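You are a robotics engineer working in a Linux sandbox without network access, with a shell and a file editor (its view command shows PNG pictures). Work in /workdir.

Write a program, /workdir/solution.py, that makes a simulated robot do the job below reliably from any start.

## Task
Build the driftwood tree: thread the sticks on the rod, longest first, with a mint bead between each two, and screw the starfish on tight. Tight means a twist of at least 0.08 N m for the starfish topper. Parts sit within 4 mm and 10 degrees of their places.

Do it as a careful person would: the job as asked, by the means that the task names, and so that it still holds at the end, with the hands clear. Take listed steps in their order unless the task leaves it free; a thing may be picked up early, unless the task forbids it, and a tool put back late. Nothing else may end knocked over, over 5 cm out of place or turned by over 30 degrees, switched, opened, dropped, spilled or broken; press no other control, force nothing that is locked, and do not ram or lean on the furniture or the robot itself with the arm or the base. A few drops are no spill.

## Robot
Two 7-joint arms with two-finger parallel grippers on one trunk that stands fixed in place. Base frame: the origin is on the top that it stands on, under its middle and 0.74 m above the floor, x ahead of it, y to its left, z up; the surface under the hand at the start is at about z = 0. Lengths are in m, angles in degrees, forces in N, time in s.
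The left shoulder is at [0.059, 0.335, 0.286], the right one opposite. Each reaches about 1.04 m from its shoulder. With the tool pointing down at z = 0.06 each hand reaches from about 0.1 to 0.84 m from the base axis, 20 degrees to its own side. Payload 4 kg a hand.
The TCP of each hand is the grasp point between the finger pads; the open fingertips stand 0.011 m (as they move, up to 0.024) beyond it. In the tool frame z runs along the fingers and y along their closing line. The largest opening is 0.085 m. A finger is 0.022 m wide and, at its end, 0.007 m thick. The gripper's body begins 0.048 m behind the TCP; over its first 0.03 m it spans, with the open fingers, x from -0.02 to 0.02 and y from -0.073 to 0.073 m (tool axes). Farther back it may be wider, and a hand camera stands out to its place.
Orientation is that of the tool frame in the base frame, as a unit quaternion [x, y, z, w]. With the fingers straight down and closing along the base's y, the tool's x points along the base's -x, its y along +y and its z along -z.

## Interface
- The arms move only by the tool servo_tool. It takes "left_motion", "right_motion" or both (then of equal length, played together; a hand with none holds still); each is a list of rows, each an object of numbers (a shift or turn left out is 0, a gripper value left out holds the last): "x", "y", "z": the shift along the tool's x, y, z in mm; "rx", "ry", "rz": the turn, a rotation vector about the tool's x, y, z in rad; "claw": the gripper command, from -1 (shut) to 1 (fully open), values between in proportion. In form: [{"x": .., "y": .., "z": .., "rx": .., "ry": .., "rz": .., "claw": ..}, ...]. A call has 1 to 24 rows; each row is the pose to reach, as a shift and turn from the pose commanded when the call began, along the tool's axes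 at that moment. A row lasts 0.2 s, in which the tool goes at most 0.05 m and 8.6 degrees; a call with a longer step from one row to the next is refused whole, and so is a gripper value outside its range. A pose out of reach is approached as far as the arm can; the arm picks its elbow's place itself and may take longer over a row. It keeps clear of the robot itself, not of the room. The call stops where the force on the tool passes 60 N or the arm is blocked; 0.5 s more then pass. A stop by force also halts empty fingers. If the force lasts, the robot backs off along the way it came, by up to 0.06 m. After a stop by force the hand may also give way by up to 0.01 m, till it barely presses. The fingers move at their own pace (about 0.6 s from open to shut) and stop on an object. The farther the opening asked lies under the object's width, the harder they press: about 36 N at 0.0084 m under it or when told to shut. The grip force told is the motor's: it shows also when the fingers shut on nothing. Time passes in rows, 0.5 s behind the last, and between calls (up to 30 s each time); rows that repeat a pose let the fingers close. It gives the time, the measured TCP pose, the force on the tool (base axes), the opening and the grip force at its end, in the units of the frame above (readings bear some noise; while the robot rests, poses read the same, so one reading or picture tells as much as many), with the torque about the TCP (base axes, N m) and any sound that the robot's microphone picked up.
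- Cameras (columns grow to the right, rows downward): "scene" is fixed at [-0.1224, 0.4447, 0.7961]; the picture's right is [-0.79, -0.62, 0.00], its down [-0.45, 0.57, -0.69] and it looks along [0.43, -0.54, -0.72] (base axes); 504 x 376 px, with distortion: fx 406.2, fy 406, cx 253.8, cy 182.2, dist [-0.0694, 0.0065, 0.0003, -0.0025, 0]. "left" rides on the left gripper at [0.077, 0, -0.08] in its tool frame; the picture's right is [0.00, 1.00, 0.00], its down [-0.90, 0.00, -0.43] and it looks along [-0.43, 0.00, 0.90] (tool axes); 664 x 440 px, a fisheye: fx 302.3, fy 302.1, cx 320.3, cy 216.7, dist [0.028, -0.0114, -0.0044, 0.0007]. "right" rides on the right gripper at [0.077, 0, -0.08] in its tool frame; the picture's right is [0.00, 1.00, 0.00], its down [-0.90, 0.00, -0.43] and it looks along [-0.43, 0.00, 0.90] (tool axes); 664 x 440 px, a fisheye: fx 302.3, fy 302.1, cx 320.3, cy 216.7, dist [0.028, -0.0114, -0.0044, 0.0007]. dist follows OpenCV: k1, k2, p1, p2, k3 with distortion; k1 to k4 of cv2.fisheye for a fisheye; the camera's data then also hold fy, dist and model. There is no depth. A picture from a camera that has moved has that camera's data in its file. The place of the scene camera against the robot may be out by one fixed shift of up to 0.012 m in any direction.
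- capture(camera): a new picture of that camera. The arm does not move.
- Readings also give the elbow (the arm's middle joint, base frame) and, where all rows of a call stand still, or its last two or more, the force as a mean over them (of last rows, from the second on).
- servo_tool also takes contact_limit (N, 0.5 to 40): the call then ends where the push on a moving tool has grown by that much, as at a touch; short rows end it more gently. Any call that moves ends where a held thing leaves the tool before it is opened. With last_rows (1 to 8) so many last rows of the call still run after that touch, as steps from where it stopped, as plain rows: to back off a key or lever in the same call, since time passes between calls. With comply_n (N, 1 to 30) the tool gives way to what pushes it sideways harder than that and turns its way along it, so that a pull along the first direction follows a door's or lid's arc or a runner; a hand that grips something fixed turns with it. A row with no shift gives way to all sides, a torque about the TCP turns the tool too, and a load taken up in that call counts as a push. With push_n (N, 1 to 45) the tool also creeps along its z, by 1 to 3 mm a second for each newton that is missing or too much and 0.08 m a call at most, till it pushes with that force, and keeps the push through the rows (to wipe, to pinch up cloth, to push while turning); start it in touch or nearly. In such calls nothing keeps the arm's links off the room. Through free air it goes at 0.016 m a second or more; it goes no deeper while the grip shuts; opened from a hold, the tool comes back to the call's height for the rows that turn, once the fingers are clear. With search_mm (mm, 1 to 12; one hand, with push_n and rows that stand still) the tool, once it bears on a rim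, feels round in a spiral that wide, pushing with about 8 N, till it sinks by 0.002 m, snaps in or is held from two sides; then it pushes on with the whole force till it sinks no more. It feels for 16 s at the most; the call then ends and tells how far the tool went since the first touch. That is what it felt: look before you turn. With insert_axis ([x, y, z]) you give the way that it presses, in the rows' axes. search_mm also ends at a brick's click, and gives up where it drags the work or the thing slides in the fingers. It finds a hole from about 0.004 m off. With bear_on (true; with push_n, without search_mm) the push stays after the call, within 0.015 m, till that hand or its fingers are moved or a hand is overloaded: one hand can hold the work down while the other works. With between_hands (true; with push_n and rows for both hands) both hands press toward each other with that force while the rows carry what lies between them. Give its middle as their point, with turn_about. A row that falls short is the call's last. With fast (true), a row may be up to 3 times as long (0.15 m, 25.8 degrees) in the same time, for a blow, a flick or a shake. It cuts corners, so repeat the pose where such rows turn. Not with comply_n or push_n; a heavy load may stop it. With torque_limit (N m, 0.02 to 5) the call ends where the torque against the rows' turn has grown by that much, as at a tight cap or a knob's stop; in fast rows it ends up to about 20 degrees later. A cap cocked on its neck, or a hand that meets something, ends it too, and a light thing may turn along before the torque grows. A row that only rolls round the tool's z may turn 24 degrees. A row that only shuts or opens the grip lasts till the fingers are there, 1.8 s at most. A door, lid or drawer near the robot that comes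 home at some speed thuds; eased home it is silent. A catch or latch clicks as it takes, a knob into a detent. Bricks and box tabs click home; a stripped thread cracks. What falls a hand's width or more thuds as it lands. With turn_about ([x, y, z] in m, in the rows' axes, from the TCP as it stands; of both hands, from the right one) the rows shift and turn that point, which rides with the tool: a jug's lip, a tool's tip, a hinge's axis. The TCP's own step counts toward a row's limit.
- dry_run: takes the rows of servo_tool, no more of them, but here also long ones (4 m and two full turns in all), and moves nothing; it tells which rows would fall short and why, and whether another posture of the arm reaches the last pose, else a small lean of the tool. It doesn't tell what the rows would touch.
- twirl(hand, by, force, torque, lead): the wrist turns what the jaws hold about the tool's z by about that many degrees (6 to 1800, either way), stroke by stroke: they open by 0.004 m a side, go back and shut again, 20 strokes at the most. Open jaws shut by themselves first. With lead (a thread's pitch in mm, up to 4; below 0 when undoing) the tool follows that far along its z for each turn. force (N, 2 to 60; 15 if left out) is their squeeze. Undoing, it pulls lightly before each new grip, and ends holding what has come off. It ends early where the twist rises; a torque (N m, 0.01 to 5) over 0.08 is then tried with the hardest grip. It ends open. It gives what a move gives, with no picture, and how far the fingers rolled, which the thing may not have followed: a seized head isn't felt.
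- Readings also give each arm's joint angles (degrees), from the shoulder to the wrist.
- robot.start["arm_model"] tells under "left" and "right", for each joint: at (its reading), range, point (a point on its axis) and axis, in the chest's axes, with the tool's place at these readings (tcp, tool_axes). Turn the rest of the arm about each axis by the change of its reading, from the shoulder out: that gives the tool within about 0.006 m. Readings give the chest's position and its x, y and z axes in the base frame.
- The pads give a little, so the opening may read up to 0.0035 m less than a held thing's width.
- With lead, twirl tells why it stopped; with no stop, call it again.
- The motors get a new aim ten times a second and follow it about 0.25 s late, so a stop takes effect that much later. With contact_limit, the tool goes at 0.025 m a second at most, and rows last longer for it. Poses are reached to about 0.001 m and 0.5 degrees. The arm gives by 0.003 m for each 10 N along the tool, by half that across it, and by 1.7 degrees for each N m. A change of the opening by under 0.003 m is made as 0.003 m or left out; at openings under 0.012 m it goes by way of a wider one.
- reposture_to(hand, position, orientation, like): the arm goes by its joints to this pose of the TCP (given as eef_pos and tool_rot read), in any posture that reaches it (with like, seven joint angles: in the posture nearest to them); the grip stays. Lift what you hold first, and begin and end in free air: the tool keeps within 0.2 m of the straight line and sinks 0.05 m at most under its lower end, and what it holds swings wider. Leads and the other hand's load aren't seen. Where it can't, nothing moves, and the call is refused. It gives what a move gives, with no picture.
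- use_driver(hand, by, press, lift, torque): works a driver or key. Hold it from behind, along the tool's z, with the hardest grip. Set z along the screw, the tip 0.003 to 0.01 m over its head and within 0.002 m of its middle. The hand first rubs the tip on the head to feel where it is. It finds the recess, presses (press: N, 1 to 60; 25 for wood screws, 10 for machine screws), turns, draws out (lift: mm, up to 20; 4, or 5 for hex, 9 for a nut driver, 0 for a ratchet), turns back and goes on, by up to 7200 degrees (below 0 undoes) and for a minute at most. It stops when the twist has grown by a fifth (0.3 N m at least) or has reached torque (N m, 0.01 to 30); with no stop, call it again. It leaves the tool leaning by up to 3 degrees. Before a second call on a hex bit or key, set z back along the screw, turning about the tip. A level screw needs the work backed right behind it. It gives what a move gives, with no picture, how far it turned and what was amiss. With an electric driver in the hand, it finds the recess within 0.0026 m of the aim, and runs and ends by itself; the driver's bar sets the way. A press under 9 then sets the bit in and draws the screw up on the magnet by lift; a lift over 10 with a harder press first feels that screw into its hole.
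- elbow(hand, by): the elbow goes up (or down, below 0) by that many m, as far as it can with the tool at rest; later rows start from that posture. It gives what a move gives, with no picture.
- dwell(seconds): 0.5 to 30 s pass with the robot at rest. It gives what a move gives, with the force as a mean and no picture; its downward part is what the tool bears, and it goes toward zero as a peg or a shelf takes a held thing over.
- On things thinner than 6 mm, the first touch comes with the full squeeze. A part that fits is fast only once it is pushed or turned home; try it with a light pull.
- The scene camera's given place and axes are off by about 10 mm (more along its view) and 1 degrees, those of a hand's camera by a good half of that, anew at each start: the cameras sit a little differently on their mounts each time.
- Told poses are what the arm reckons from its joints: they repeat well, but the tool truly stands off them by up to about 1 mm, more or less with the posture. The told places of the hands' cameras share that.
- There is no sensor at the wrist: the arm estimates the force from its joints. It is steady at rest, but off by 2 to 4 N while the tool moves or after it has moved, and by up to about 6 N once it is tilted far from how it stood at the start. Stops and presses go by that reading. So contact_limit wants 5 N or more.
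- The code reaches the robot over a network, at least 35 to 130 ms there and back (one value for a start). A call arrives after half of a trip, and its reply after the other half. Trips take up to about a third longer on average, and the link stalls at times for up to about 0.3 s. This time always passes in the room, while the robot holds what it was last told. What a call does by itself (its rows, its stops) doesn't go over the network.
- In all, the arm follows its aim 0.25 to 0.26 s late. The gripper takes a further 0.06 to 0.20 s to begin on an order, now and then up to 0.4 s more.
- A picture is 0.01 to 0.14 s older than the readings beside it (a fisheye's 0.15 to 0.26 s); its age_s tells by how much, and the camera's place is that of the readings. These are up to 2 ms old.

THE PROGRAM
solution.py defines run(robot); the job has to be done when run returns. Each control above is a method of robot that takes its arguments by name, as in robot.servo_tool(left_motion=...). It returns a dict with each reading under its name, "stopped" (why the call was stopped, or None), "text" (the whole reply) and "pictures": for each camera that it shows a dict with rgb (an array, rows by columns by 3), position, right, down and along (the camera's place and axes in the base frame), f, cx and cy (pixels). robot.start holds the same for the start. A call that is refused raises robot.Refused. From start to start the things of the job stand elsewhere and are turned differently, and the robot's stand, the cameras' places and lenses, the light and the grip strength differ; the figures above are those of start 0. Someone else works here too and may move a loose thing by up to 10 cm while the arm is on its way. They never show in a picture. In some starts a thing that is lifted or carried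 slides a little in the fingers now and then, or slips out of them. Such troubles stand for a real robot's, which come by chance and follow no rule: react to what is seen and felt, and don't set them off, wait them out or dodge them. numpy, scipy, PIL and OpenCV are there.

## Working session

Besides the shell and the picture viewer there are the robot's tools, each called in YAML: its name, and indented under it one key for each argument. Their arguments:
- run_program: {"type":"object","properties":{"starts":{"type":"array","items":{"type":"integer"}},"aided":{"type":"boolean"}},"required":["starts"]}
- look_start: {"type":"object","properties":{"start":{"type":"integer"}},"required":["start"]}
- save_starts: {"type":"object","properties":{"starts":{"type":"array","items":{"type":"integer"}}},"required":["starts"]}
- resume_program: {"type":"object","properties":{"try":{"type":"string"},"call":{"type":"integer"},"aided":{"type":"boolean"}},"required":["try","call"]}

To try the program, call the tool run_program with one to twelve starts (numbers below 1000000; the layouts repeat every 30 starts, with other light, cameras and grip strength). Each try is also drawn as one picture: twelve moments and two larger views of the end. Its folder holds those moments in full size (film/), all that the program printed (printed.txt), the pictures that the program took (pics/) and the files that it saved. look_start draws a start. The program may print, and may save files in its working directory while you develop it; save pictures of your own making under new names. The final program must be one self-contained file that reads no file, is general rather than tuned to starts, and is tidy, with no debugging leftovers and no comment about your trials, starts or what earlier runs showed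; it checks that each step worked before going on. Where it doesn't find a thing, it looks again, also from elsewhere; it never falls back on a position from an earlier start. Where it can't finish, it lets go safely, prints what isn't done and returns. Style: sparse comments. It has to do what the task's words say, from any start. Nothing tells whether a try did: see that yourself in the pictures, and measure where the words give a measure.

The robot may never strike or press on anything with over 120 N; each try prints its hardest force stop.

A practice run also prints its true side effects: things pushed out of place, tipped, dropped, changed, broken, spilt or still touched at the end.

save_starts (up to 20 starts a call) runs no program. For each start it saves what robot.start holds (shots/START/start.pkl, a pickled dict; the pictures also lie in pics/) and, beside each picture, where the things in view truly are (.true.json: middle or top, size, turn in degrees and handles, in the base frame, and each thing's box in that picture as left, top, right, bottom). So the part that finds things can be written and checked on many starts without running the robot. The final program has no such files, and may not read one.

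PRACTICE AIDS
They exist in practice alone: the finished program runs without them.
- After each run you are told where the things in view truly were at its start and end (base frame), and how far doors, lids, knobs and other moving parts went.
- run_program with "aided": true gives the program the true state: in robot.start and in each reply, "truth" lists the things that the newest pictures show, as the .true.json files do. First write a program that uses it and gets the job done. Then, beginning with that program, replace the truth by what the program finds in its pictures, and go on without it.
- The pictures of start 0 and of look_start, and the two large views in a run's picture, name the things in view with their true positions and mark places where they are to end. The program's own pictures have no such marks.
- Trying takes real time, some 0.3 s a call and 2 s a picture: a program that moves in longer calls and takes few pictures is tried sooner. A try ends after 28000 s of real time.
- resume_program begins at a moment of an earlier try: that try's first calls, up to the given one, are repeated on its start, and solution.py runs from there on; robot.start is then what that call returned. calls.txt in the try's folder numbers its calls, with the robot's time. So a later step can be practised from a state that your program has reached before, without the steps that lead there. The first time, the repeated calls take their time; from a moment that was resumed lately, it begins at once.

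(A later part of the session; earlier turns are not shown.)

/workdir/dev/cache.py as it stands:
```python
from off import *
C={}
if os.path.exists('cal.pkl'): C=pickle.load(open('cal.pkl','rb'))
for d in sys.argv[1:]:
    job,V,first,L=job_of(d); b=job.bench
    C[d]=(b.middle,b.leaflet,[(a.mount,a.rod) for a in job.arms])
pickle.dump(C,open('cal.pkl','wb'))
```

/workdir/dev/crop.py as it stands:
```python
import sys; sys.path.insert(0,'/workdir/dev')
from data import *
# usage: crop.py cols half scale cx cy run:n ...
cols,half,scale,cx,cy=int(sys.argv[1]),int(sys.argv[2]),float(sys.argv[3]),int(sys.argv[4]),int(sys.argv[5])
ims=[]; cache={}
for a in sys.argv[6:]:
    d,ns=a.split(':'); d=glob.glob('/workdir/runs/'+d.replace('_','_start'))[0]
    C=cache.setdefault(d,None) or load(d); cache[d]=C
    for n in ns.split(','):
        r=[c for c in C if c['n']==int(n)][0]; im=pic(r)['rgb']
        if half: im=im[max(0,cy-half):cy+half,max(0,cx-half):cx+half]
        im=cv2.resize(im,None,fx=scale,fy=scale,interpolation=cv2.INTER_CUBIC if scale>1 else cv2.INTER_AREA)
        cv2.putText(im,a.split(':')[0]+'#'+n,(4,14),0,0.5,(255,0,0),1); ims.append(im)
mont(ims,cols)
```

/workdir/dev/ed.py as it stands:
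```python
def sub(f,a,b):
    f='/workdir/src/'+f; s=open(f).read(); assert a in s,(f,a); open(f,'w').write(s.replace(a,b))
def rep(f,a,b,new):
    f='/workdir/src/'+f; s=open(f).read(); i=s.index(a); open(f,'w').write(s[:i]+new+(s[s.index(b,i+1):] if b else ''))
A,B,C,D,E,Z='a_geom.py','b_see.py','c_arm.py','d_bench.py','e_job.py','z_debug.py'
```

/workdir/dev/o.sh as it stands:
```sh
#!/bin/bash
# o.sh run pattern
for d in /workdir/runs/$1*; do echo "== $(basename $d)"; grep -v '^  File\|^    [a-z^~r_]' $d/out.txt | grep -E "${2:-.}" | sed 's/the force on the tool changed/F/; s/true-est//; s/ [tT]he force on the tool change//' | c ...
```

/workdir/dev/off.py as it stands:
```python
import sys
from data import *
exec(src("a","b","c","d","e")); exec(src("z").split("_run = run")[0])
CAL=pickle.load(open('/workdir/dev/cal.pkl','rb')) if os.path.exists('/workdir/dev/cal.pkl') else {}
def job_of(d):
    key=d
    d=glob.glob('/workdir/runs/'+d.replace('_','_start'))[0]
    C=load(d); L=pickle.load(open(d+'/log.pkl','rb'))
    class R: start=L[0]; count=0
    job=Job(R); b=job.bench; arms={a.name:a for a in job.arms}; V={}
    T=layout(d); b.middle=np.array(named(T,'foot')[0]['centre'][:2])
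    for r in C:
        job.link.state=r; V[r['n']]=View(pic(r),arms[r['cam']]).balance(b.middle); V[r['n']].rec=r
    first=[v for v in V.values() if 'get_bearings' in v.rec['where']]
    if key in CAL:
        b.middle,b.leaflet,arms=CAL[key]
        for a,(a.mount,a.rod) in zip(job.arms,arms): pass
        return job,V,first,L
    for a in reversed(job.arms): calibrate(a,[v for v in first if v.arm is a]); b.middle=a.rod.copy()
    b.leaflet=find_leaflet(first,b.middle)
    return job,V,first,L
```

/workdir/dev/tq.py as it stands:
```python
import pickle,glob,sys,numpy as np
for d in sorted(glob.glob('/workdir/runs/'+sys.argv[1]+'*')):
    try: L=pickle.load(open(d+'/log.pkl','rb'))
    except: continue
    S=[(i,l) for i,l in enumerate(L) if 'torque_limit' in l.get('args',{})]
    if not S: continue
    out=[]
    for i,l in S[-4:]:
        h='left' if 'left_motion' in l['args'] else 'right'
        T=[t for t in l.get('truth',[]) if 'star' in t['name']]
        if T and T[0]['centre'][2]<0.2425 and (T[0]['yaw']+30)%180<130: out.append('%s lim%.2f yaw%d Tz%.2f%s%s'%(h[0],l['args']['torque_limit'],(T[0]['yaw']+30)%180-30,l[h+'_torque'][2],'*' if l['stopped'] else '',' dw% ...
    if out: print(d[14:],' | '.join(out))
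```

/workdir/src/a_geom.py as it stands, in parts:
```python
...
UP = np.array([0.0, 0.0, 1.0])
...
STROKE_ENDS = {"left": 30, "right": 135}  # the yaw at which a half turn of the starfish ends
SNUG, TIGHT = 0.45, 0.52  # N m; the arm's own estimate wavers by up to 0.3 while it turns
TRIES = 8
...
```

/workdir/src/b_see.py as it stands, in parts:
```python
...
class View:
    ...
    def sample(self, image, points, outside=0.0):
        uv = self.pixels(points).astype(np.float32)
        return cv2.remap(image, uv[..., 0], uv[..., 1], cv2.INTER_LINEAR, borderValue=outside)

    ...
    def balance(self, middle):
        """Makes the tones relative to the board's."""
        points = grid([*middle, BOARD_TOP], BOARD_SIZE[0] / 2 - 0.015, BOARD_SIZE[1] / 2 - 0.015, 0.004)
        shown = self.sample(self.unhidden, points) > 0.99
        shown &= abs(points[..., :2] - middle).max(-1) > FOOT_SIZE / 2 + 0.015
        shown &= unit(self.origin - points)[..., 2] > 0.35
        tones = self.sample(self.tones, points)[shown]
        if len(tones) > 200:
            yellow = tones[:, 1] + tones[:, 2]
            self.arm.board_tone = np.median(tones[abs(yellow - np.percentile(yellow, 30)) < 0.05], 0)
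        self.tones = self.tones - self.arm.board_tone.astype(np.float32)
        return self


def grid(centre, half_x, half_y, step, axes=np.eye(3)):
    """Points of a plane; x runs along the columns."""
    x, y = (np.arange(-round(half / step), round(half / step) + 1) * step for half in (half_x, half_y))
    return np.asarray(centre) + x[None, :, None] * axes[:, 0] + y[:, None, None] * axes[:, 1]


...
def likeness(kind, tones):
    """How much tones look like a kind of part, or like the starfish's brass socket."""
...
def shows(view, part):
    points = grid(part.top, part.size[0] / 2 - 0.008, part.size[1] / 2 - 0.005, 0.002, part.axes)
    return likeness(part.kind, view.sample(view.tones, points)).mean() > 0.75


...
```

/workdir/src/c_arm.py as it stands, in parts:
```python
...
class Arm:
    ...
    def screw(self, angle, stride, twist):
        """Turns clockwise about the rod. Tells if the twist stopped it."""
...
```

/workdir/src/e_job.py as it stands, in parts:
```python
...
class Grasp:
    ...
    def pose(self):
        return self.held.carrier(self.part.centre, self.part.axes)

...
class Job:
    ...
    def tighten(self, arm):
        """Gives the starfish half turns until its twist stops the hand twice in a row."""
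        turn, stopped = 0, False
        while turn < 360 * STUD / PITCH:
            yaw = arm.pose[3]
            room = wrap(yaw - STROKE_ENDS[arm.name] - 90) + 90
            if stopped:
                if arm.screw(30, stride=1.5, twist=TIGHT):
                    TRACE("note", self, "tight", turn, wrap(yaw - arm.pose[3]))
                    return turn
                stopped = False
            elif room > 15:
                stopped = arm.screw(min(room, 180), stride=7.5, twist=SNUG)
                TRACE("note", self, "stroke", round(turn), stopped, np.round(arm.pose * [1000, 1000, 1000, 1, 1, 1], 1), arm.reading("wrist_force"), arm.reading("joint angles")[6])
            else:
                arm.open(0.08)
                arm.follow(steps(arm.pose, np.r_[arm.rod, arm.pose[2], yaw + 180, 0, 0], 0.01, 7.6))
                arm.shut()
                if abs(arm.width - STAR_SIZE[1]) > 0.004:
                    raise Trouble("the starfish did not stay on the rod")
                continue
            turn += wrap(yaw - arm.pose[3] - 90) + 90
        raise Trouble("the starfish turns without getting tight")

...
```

run_program:
  starts: [103,105,106,107,108,109,110,111]
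  aided: true

```text
start 103: the program ran to its end; ended at 880 s after 420 calls; force stops 0; side effects: none; picture: runs/029_start103/film.png
truly, at the start (base frame, m): driftwood stick middle [0.251, 0.151, 0.019], turned 87.0 degrees; mint barrel bead middle [0.297, -0.22, 0.02], turned -71.0 degrees; driftwood stick middle [0.187, -0.235, 0.019], turned -92.0 degrees; mint barrel bead middle [0.308, -0.26, 0.02], turned -90.0 degrees; driftwood stick middle [0.359, 0.185, 0.019], turned -93.0 degrees; mint barrel bead middle [0.308, -0.315, 0.02], turned -90.0 degrees; driftwood stick middle [0.183, 0.18, 0.019], turned -87.0 degrees; mint barrel bead middle [0.361, -0.212, 0.02], turned 39.0 degrees; driftwood stick middle [0.248, -0.255, 0.019], turned -86.0 degrees; mint barrel bead middle [0.363, -0.29, 0.02], turned -90.0 degrees; driftwood stick middle [0.301, 0.13, 0.019], turned -93.0 degrees; starfish topper middle [0.332, -0.163, 0.044], turned -22.0 degrees; driftwood tree leaflet middle [0.514, -0.051, 0.133], turned -90.0 degrees; slate tree foot middle [0.268, -0.02, 0.115], turned -90.0 degrees; driftwood project board middle [0.268, -0.02, 0.011], turned -90.0 degrees
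truly, at the end (base frame, m): driftwood stick middle [0.269, -0.02, 0.059], turned 98.0 degrees; mint barrel bead middle [0.268, -0.02, 0.189], turned -67.0 degrees; driftwood stick middle [0.268, -0.02, 0.087], turned -115.0 degrees; mint barrel bead middle [0.268, -0.02, 0.073], turned -75.0 degrees; driftwood stick middle [0.267, -0.021, 0.116], turned 109.0 degrees; driftwood stick middle [0.269, -0.02, 0.145], turned -101.0 degrees; mint barrel bead middle [0.268, -0.021, 0.131], turned 34.0 degrees; driftwood stick middle [0.269, -0.02, 0.174], turned -64.0 degrees; driftwood stick middle [0.268, -0.02, 0.203], turned -98.0 degrees; starfish topper middle [0.268, -0.02, 0.242], turned -153.0 degrees
  #412 tight 2052.3615715543247 7.960507687790056
The tree is built and the starfish is tight.

start 105: the program ran to its end; ended at 1005 s after 494 calls; force stops 0; side effects: none; picture: runs/029_start105/film.png
truly, at the start (base frame, m): driftwood stick middle [0.243, 0.245, 0.019], turned -88.0 degrees; mint barrel bead middle [0.308, -0.155, 0.02], turned -90.0 degrees; driftwood stick middle [0.173, -0.171, 0.019], turned -69.0 degrees; mint barrel bead middle [0.308, -0.21, 0.02], turned -90.0 degrees; driftwood stick middle [0.359, 0.235, 0.019], turned -93.0 degrees; mint barrel bead middle [0.308, -0.265, 0.02], turned -90.0 degrees; driftwood stick middle [0.163, 0.228, 0.019], turned 55.0 degrees; mint barrel bead middle [0.363, -0.18, 0.02], turned -90.0 degrees; driftwood stick middle [0.248, -0.205, 0.019], turned -86.0 degrees; mint barrel bead middle [0.363, -0.24, 0.02], turned -90.0 degrees; driftwood stick middle [0.301, 0.18, 0.019], turned -93.0 degrees; starfish topper middle [0.382, -0.125, 0.044], turned -81.0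 degrees; driftwood tree leaflet middle [0.526, 0.03, 0.133], turned -91.0 degrees; slate tree foot middle [0.268, 0.03, 0.115], turned -90.0 degrees; driftwood project board middle [0.268, 0.03, 0.011], turned -90.0 degrees
truly, at the end (base frame, m): driftwood stick middle [0.268, 0.029, 0.059], turned -84.0 degrees; driftwood stick middle [0.27, 0.03, 0.087], turned 65.0 degrees; driftwood stick middle [0.267, 0.03, 0.116], turned 109.0 degrees; driftwood stick middle [0.268, 0.03, 0.145], turned -101.0 degrees; mint barrel bead middle [0.268, 0.03, 0.189], turned -63.0 degrees; driftwood stick middle [0.268, 0.03, 0.174], turned -64.0 degrees; driftwood stick middle [0.269, 0.03, 0.203], turned -99.0 degrees; starfish topper middle [0.268, 0.03, 0.242], turned -3.0 degrees
  #485 tight 2088.987744633394 0.22614357235536886
The tree is built and the starfish is tight.

start 106: the program ran to its end; ended at 938 s after 442 calls; force stops 0; side effects: none; picture: runs/029_start106/film.png
truly, at the start (base frame, m): driftwood stick middle [0.243, 0.295, 0.019], turned -88.0 degrees; mint barrel bead middle [0.316, -0.115, 0.02], turned -31.0 degrees; driftwood stick middle [0.187, -0.135, 0.019], turned -92.0 degrees; mint barrel bead middle [0.308, -0.16, 0.02], turned -90.0 degrees; driftwood stick middle [0.359, 0.285, 0.019], turned -93.0 degrees; mint barrel bead middle [0.308, -0.215, 0.02], turned -90.0 degrees; driftwood stick middle [0.183, 0.28, 0.019], turned -87.0 degrees; mint barrel bead middle [0.363, -0.13, 0.02], turned -90.0 degrees; driftwood stick middle [0.248, -0.155, 0.019], turned -86.0 degrees; mint barrel bead middle [0.363, -0.19, 0.02], turned -90.0 degrees; driftwood stick middle [0.301, 0.23, 0.019], turned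 -93.0 degrees; starfish topper middle [0.376, 0.118, 0.044], turned -134.0 degrees; driftwood tree leaflet middle [0.522, 0.036, 0.133], turned -91.0 degrees; slate tree foot middle [0.268, 0.08, 0.115], turned -90.0 degrees; driftwood project board middle [0.268, 0.08, 0.011], turned -90.0 degrees
truly, at the end (base frame, m): driftwood stick middle [0.268, 0.079, 0.059], turned -83.0 degrees; mint barrel bead middle [0.269, 0.08, 0.16], turned -31.0 degrees; driftwood stick middle [0.268, 0.08, 0.087], turned -114.0 degrees; driftwood stick middle [0.268, 0.08, 0.116], turned 109.0 degrees; driftwood stick middle [0.268, 0.08, 0.145], turned -100.0 degrees; driftwood stick middle [0.268, 0.08, 0.174], turned -62.0 degrees; driftwood stick middle [0.268, 0.08, 0.203], turned -98.0 degrees; starfish topper middle [0.269, 0.08, 0.242], turned -151.0 degrees
  #434 tight 2055.868590617918 2.77053094289397
The tree is built and the starfish is tight.

start 107: the program ran to its end; ended at 849 s after 417 calls; force stops 0; side effects: none; picture: runs/029_start107/film.png
truly, at the start (base frame, m): driftwood stick middle [0.293, 0.245, 0.019], turned -88.0 degrees; mint barrel bead middle [0.358, -0.155, 0.02], turned -90.0 degrees; driftwood stick middle [0.237, -0.185, 0.019], turned -92.0 degrees; mint barrel bead middle [0.369, -0.213, 0.02], turned -159.0 degrees; driftwood stick middle [0.409, 0.235, 0.019], turned -93.0 degrees; mint barrel bead middle [0.358, -0.265, 0.02], turned -90.0 degrees; driftwood stick middle [0.233, 0.23, 0.019], turned -87.0 degrees; mint barrel bead middle [0.413, -0.18, 0.02], turned -90.0 degrees; driftwood stick middle [0.298, -0.205, 0.019], turned -86.0 degrees; mint barrel bead middle [0.425, -0.244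, 0.02], turned -167.0 degrees; driftwood stick middle [0.351, 0.18, 0.019], turned -93.0 degrees; starfish topper middle [0.416, 0.017, 0.044], turned -107.0 degrees; driftwood tree leaflet middle [0.575, -0.024, 0.133], turned -92.0 degrees; slate tree foot middle [0.318, 0.03, 0.115], turned -90.0 degrees; driftwood project board middle [0.318, 0.03, 0.011], turned -90.0 degrees
truly, at the end (base frame, m): driftwood stick middle [0.317, 0.03, 0.059], turned -83.0 degrees; mint barrel bead middle [0.319, 0.03, 0.073], turned -93.0 degrees; driftwood stick middle [0.318, 0.031, 0.087], turned -115.0 degrees; mint barrel bead middle [0.319, 0.03, 0.16], turned 141.0 degrees; driftwood stick middle [0.317, 0.03, 0.116], turned 110.0 degrees; mint barrel bead middle [0.318, 0.03, 0.131], turned -89.0 degrees; driftwood stick middle [0.318, 0.03, 0.145], turned -101.0 degrees; mint barrel bead middle [0.319, 0.03, 0.189], turned -90.0 degrees; driftwood stick middle [0.318, 0.03, 0.174], turned -63.0 degrees; mint barrel bead middle [0.318, 0.031, 0.102], turned -163.0 degrees; driftwood stick middle [0.318, 0.029, 0.203], turned -97.0 degrees; starfish topper middle [0.318, 0.03, 0.242], turned 29.0 degrees
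  #409 tight 2053.299386543407 4.731642662020818
The tree is built and the starfish is tight.

start 108: the program ran to its end; ended at 1263 s after 666 calls; force stops 0; side effects: none; picture: runs/029_start108/film.png
truly, at the start (base frame, m): driftwood stick middle [0.243, 0.245, 0.019], turned -88.0 degrees; mint barrel bead middle [0.308, -0.155, 0.02], turned -90.0 degrees; driftwood stick middle [0.187, -0.185, 0.019], turned -92.0 degrees; mint barrel bead middle [0.308, -0.21, 0.02], turned -90.0 degrees; driftwood stick middle [0.349, 0.227, 0.019], turned -90.0 degrees; mint barrel bead middle [0.308, -0.265, 0.02], turned -90.0 degrees; driftwood stick middle [0.183, 0.23, 0.019], turned -87.0 degrees; mint barrel bead middle [0.363, -0.18, 0.02], turned -90.0 degrees; driftwood stick middle [0.257, -0.196, 0.019], turned -106.0 degrees; mint barrel bead middle [0.363, -0.24, 0.02], turned -90.0 degrees; driftwood stick middle [0.301, 0.18, 0.019], turned -93.0 degrees; starfish topper middle [0.427, 0.076, 0.027], turned -100.0 degrees; driftwood tree leaflet middle [0.528, 0.03, 0.133], turned -90.0 degrees; slate tree foot middle [0.268, 0.03, 0.115], turned -90.0 degrees; driftwood project board middle [0.268, 0.03, 0.011], turned -90.0 degrees
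truly, at the end (base frame, m): driftwood stick middle [0.267, 0.031, 0.059], turned -84.0 degrees; mint barrel bead middle [0.268, 0.031, 0.189], turned -85.0 degrees; driftwood stick middle [0.266, 0.031, 0.087], turned -115.0 degrees; mint barrel bead middle [0.268, 0.031, 0.16], turned -84.0 degrees; driftwood stick middle [0.267, 0.031, 0.116], turned 109.0 degrees; driftwood stick middle [0.268, 0.031, 0.145], turned -102.0 degrees; mint barrel bead middle [0.268, 0.03, 0.073], turned -90.0 degrees; driftwood stick middle [0.268, 0.03, 0.174], turned -64.0 degrees; mint barrel bead middle [0.267, 0.031, 0.102], turned -96.0 degrees; driftwood stick middle [0.268, 0.03, 0.203], turned -97.0 degrees; starfish topper middle [0.268, 0.03, 0.242], turned 1.0 degrees
  #659 tight 2082.7649155221516 3.3399051717314023
The tree is built and the starfish is tight.

start 109: the program ran to its end; ended at 739 s after 354 calls; force stops 0; side effects: none; picture: runs/029_start109/film.png
truly, at the start (base frame, m): driftwood stick middle [0.243, 0.145, 0.019], turned -88.0 degrees; mint barrel bead middle [0.293, -0.255, 0.02], turned 54.0 degrees; driftwood stick middle [0.187, -0.285, 0.019], turned -92.0 degrees; mint barrel bead middle [0.308, -0.31, 0.02], turned -90.0 degrees; driftwood stick middle [0.359, 0.135, 0.019], turned -93.0 degrees; mint barrel bead middle [0.308, -0.365, 0.02], turned -90.0 degrees; driftwood stick middle [0.183, 0.13, 0.019], turned -87.0 degrees; mint barrel bead middle [0.363, -0.28, 0.02], turned -90.0 degrees; driftwood stick middle [0.248, -0.305, 0.019], turned -86.0 degrees; mint barrel bead middle [0.352, -0.33, 0.02], turned 85.0 degrees; driftwood stick middle [0.301, 0.08, 0.019], turned -93.0 degrees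; starfish topper middle [0.365, -0.227, 0.044], turned -161.0 degrees; driftwood tree leaflet middle [0.52, -0.059, 0.133], turned -91.0 degrees; slate tree foot middle [0.268, -0.07, 0.115], turned -90.0 degrees; driftwood project board middle [0.268, -0.07, 0.011], turned -90.0 degrees
truly, at the end (base frame, m): driftwood stick middle [0.267, -0.071, 0.059], turned -83.0 degrees; driftwood stick middle [0.267, -0.07, 0.087], turned -115.0 degrees; mint barrel bead middle [0.269, -0.07, 0.131], turned -94.0 degrees; driftwood stick middle [0.267, -0.07, 0.116], turned 110.0 degrees; mint barrel bead middle [0.269, -0.071, 0.16], turned -90.0 degrees; driftwood stick middle [0.268, -0.071, 0.145], turned -100.0 degrees; driftwood stick middle [0.268, -0.07, 0.174], turned -62.0 degrees; driftwood stick middle [0.269, -0.07, 0.203], turned -97.0 degrees; starfish topper middle [0.268, -0.07, 0.242], turned 16.0 degrees
  #345 tight 2070.3505489919817 1.0313116556536102
The tree is built and the starfish is tight.

start 110: the program ran to its end; ended at 1306 s after 690 calls; force stops 0; side effects: none; picture: runs/029_start110/film.png
truly, at the start (base frame, m): driftwood stick middle [0.293, 0.245, 0.019], turned -88.0 degrees; mint barrel bead middle [0.358, -0.155, 0.02], turned -90.0 degrees; driftwood stick middle [0.237, -0.185, 0.019], turned -92.0 degrees; mint barrel bead middle [0.358, -0.21, 0.02], turned -90.0 degrees; driftwood stick middle [0.409, 0.235, 0.019], turned -93.0 degrees; mint barrel bead middle [0.358, -0.265, 0.02], turned -90.0 degrees; driftwood stick middle [0.216, 0.22, 0.019], turned 61.0 degrees; mint barrel bead middle [0.413, -0.18, 0.02], turned -90.0 degrees; driftwood stick middle [0.298, -0.205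, 0.019], turned -86.0 degrees; mint barrel bead middle [0.413, -0.24, 0.02], turned -90.0 degrees; driftwood stick middle [0.348, 0.165, 0.019], turned 110.0 degrees; starfish topper middle [0.48, -0.122, 0.025], turned 79.0 degrees; driftwood tree leaflet middle [0.583, 0.026, 0.133], turned -90.0 degrees; slate tree foot middle [0.318, 0.03, 0.115], turned -90.0 degrees; driftwood project board middle [0.318, 0.03, 0.011], turned -90.0 degrees
truly, at the end (base frame, m): driftwood stick middle [0.317, 0.03, 0.059], turned -84.0 degrees; mint barrel bead middle [0.318, 0.03, 0.131], turned -99.0 degrees; driftwood stick middle [0.317, 0.03, 0.087], turned -116.0 degrees; driftwood stick middle [0.318, 0.03, 0.116], turned 110.0 degrees; mint barrel bead middle [0.319, 0.03, 0.16], turned -90.0 degrees; driftwood stick middle [0.318, 0.03, 0.145], turned 80.0 degrees; mint barrel bead middle [0.318, 0.03, 0.189], turned -94.0 degrees; driftwood stick middle [0.319, 0.03, 0.174], turned -63.0 degrees; mint barrel bead middle [0.318, 0.03, 0.102], turned -83.0 degrees; driftwood stick middle [0.319, 0.029, 0.203], turned 84.0 degrees; starfish topper middle [0.318, 0.03, 0.242], turned -146.0 degrees
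  #682 tight 2041.5173800476734 10.909531124453878
The tree is built and the starfish is tight.

start 111: the program ran to its end; ended at 936 s after 442 calls; force stops 0; side effects: none; picture: runs/029_start111/film.png
truly, at the start (base frame, m): driftwood stick middle [0.243, 0.245, 0.019], turned -88.0 degrees; mint barrel bead middle [0.308, -0.155, 0.02], turned -90.0 degrees; driftwood stick middle [0.173, -0.203, 0.019], turned 91.0 degrees; mint barrel bead middle [0.308, -0.21, 0.02], turned -90.0 degrees; driftwood stick middle [0.359, 0.235, 0.019], turned -93.0 degrees; mint barrel bead middle [0.308, -0.265, 0.02], turned -90.0 degrees; driftwood stick middle [0.183, 0.23, 0.019], turned -87.0 degrees; mint barrel bead middle [0.363, -0.18, 0.02], turned -90.0 degrees; driftwood stick middle [0.248, -0.205, 0.019], turned -86.0 degrees; mint barrel bead middle [0.363, -0.24, 0.02], turned -90.0 degrees; driftwood stick middle [0.301, 0.18, 0.019], turned -93.0 degrees; starfish topper middle [0.29, -0.085, 0.044], turned 105.0 degrees; driftwood tree leaflet middle [0.517, 0.057, 0.133], turned -89.0 degrees; slate tree foot middle [0.268, 0.03, 0.115], turned -90.0 degrees; driftwood project board middle [0.268, 0.03, 0.011], turned -90.0 degrees
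truly, at the end (base frame, m): driftwood stick middle [0.268, 0.029, 0.059], turned -84.0 degrees; driftwood stick middle [0.269, 0.028, 0.087], turned 65.0 degrees; driftwood stick middle [0.268, 0.03, 0.116], turned 109.0 degrees; mint barrel bead middle [0.268, 0.029, 0.189], turned -93.0 degrees; driftwood stick middle [0.269, 0.029, 0.145], turned -101.0 degrees; driftwood stick middle [0.267, 0.03, 0.174], turned -64.0 degrees; driftwood stick middle [0.269, 0.03, 0.203], turned -97.0 degrees; starfish topper middle [0.268, 0.03, 0.242], turned 22.0 degrees
  #433 tight 2063.216677852469 2.295184286679131
The tree is built and the starfish is tight.
```

```bash
cd /workdir; dev/o.sh 029 'TROUBLE|DROP|RESCUE|inspected|fit (bead|stick)|heard|sunk|CRASH|Error' 150; python3 dev/tq.py 029
```

```text
== 029_start103
  #46 RESCUE stick 0.19 right [-92.  -0.   0.] 0.025 roll 0
  #366 rim 0.0 sunk 3.1 
== 029_start105
  #87 RESCUE stick 0.165 left [112.  -0.   0.] 0.025 roll 0
  #248 RESCUE stick 0.115 right [-125.   -0.    0.] 0.025 roll 0
  #437 rim 0.2 sunk 2.8 
== 029_start106
  #198 RESCUE stick 0.115 right [-87.  -0.   0.] 0.025 roll 0
  #382 rim 0.1 sunk 0.1 
  #384 sunk 2.9 
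== 029_start107
  #254 TROUBLE the stick is not between the fingers
  #363 rim 0.3 sunk 2.8 
== 029_start108
  #69 inspected:  [-0.  -0.5 -1.6] yaw 0 tilt 55
  #69 RESCUE starfish 0.054 right [177. -34.  11.] 0.035 roll 90
  #144 inspected:  [-0.8  0.6 -0.4] yaw 0 tilt 91
  #144 RESCUE starfish 0.054 right [161. -10.  -0.] 0.035 roll 90
  #150 TROUBLE the fingers met something beside the starfish
  #200 inspected:  [-0.4  1.  -0.7] yaw 0 tilt 91
  #200 RESCUE starfish 0.054 right [161.  -0.   0.] 0.054 roll 90
  #269 inspected:  [ 0.  -0.3 -0.2] yaw 0 tilt 91
  #269 RESCUE starfish 0.054 left [64. 35.  8.] 0.035 roll 0
  #609 rim -0.4 sunk 3.0 
== 029_start109
  #299 rim 0.3 sunk 2.7 
== 029_start110
  #74 inspected:  [-0.  -0.3 -1.2] yaw -1 tilt 53
  #74 RESCUE starfish 0.054 right [ -2.  34. -13.] 0.035 roll 90
  #148 inspected:  [-0.2 -0.2  0.3] yaw 0 tilt 91
  #148 RESCUE starfish 0.054 left [ 96. -40.  10.] 0.054 roll 0
  #238 TROUBLE the bead is not between the fingers
  fit bead [ 358.6 -154.2   24.6] [-51.   0. -43.] False misfit 0.09
  #337 TROUBLE the bead is not between the fingers
  fit bead [ 413.3 -179.3   23.8] [-89.   0. -34.] False misfit 0.06
  fit bead [ 413.1 -179.4   22.9] [-57.   0. -29.] False misfit 0.11
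  #531 inspected:  [ 0.1  0.4 -2.9] yaw - tilt 0
  #531 RESCUE bead 0.022 right [-147.   -0.    0.] 0.022 roll 0
  #636 rim 1.0 sunk 2.9 
== 029_start111
  #44 RESCUE starfish 0.054 right [105.  20.   0.] 0.016 roll 0
  #385 rim 0.4 sunk -0.1 
  #387 sunk 3.3 
029_start103 r lim0.45 yaw34 Tz-0.05* | r lim0.52 yaw27 Tz0.02*
029_start105 r lim0.45 yaw46 Tz-0.12* | r lim0.52 yaw31 Tz0.50 | r lim0.45 yaw-3 Tz-0.09* | r lim0.52 yaw-3 Tz-0.07*
029_start106 l lim0.45 yaw36 Tz0.18 | l lim0.45 yaw46 Tz0.36 | l lim0.45 yaw30 Tz-0.08* | l lim0.52 yaw29 Tz0.19*
029_start107 r lim0.45 yaw30 Tz-0.06* | r lim0.52 yaw29 Tz0.07*
029_start108 l lim0.45 yaw29 Tz-0.17 | l lim0.45 yaw30 Tz0.09 | l lim0.45 yaw3 Tz-0.35* | l lim0.52 yaw1 Tz-0.11*
029_start109 r lim0.45 yaw16 Tz-0.06* | r lim0.52 yaw16 Tz0.21*
029_start110 r lim0.45 yaw44 Tz-0.24* | r lim0.52 yaw34 Tz-0.13*
029_start111 r lim0.45 yaw23 Tz-0.06* | r lim0.52 yaw22 Tz0.00*
```

```bash
cd /workdir && python3 dev/crop.py 3 130 1.2 320 220 029_110:237,336 029_107:253; cd dev; timeout 250 python3 cache.py 029_110 029_107 029_108 025_96 026_104 2>&1 | tail -3; cat > t16.py <<'E'
from off import *
for d in CAL:
    job,V,first,L=job_of(d); out=[]
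    foot=[t for l in L for t in l.get('truth',[]) if 'foot' in t['name']][0]['centre']
    for n,v in V.items():
        if v.rec['where'][-3]!='pick': continue
        for t in v.rec['truth']:
            c=np.array(t['centre']); kind=[k for k in ('bead','starfish') if k in t['name']]
            if kind and np.linalg.norm(c[:2]-v.pose[:2])<0.013:
                c[:2]+=v.arm.rod-foot[:2]
                tones=v.sample(v.tones,grid(c+0.003*UP,0.005,0.005,0.001)); lk=likeness(kind[0],tones).mean()
                out.append('%.1f'%lk+(' #%d %s'%(n,tones.mean((0,1))) if lk<0.8 else ''))
    print(d,*out)
E
timeout 300 python3 t16.py
```

```text
019_61 1.0 1.0 1.0 1.0 0.9 0.8
021_62 1.0 1.0 1.0 1.0 1.0 0.9 1.0
021_65 1.0 1.0 1.0 1.0 1.0 0.8 1.0
021_78 1.0 1.0 1.0 0.9 1.0 0.8 0.9
021_80 1.0 1.0 1.0 1.0 0.9 1.0
022_73 1.0 1.0 1.0 1.0 0.0 #231 [-0.36  0.37 -0.18] 0.8 1.0 1.0 1.0 0.9 0.6 #515 [-1.38  0.64 -0.35] 1.0 0.7 #585 [-1.34  0.64 -0.35]
022_82 1.0 1.0 1.0 1.0 1.0 1.0 1.0 0.9 0.9 1.0 1.0
022_87 1.0 0.0 #90 [-0.13 -0.16 -0.02] 1.0 1.0 1.0 1.0 0.9 0.9
022_88 0.9 1.0
029_110 0.0 #237 [-0.22 -0.07 -0.02] 1.0 0.0 #336 [-0.3  -0.11 -0.08] 1.0 1.0 1.0 0.8 #586 [-0.64 -0.41  0.08] 1.0
029_107 1.0 1.0 1.0 1.0 0.9 1.0
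029_108 1.0 1.0 1.0 1.0 0.9 0.9
025_96 1.0 1.0 0.9 1.0 0.8 #363 [-1.02 -0.49  0.1 ] 0.8 1.0
026_104 1.0 1.0 1.0 1.0 1.0 1.0 1.0 1.0
```

View /workdir/view/a.png

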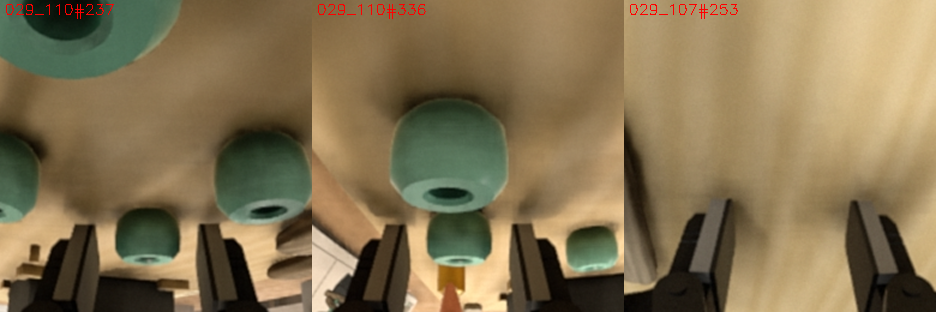

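```bash
cd /workdir && python3 - <<'E'
import sys; sys.path.insert(0,'dev')
from ed import *
sub(B,"        if len(tones) > 200:","        if len(tones) > 1200:")
sub(B,'''"""Makes the tones relative to the board's."""''','''"""Makes the tones relative to the board's, as last seen where little of it shows."""''')
sub(E,"arm.screw(30, stride=1.5, twist=TIGHT)","arm.screw(48, stride=2, twist=TIGHT)")
sub(A,"SNUG, TIGHT = 0.45, 0.52","SNUG, TIGHT = 0.45, 0.5")
E
cd dev; timeout 300 python3 t16.py; python3 lg.py ../runs/029_start108 146 150 star | cut -c1-250; python3 lg.py ../runs/029_start105 480 486 star | sed 's/stopped in row//' | cut -c1-250
```

```text
019_61 1.0 1.0 1.0 1.0 0.9 0.8
021_62 1.0 1.0 1.0 1.0 1.0 0.9 1.0
021_65 1.0 1.0 1.0 1.0 1.0 0.8 1.0
021_78 1.0 1.0 1.0 0.9 1.0 0.8 0.9
021_80 1.0 0.9 1.0 1.0 0.9 1.0
022_73 1.0 1.0 1.0 1.0 0.0 #231 [-0.36  0.37 -0.18] 0.8 1.0 1.0 1.0 0.9 0.6 #515 [-1.38  0.64 -0.35] 1.0 0.7 #585 [-1.34  0.64 -0.35]
022_82 1.0 1.0 1.0 1.0 1.0 1.0 1.0 0.9 0.9 1.0 1.0
022_87 1.0 1.0 1.0 1.0 1.0 1.0 0.9 0.9
022_88 0.9 1.0
029_110 1.0 1.0 1.0 1.0 1.0 1.0 0.8 #586 [-0.64 -0.41  0.08] 1.0
029_107 1.0 1.0 1.0 1.0 0.9 1.0
029_108 1.0 1.0 1.0 1.0 0.9 0.9
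025_96 0.9 1.0 0.9 1.0 0.8 #363 [-1.02 -0.49  0.1 ] 0.8 1.0
026_104 1.0 1.0 1.0 1.0 1.0 1.0 1.0 1.0
146 servo pick/travel/follow r t258.1 n6 [ 382.2 -112.7  110.3] [161 -10   0] w49.2 F[-1.1, 0.1, 1.7]  T[0.369, -0.111, 0.02] -1.0 91
147 captu make_handy/pick/find_again T[0.369, -0.111, 0.02] -1.0 91
148 servo <genexpr>/line/follow r t261.3 n7 [ 382.  -112.4   59.7] [161 -10   0] w49.2 F[-0.7, -0.4, 2.9]  T[0.369, -0.111, 0.02] -1.0 91
149 servo <genexpr>/line/follow r t263.0 n4 [ 383.1 -113.    50.1] [161 -10   0] w49.7 F[-2.0, -1.2, 3.0] stopped in row 4 (right hand): the force on the tool changed by as much as was asked; the   T[0.369, -0.111, 0.02] -1.0 90
150 servo pick/line/follow r t264.6 n5 [ 381.7 -112.5  110.6] [161 -10   0] w49.2 F[-0.6, -0.3, 1.0]  T[0.369, -0.111, 0.02] -1.0 91
480 servo top_off/tighten/follow r t975.5 n24 [269.   29.1 244.7] [-45   0   0] w80.2 F[0.2, -2.1, 2.4]  T[0.268, 0.029, 0.242] 134.0 0
481 servo top_off/tighten/shut r t977.0 n2 [268.6  29.3 244.3] [-45   0   0] w16.0 F[0.5, -1.8, 2.6]  T[0.268, 0.029, 0.242] 134.0 0
482 servo top_off/tighten/screw r t981.5 n24 [268.3  29.3 244. ] [-135    0    0] w16.0 F[0.3, -0.7, 2.9]  13 (right hand): the torque grew by the amount asked; the commanded pose is  T[0.268, 0.03, 0.242] 46.0 0
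483 servo top_off/tighten/screw r t987.7 n20 [268.   29.4 244. ] [-163    0    0] w15.6 F[1.0, -0.6, 2.5]  T[0.268, 0.03, 0.242] 31.0 0
484 servo top_off/tighten/screw r t990.2 n8 [267.6  30.2 243.9] [161   0   0] w16.0 F[-1.2, -1.0, 2.2]  6 (right hand): the torque grew by the amount asked; the commanded pose is   T[0.268, 0.03, 0.242] -3.0 0
485 servo top_off/tighten/screw r t991.2 n20 [267.6  30.2 243.9] [161   0   0] w16.0 F[-0.6, -1.6, 3.0]  3 (right hand): the torque grew by the amount asked; the commanded pose is   T[0.268, 0.03, 0.242] -3.0 0
486 servo insist/top_off/open r t992.9 n1 [267.6  30.2 243.8] [161   0   0] w80.6 F[-0.4, -1.7, 2.4]  T[0.268, 0.03, 0.242] -3.0 0
```

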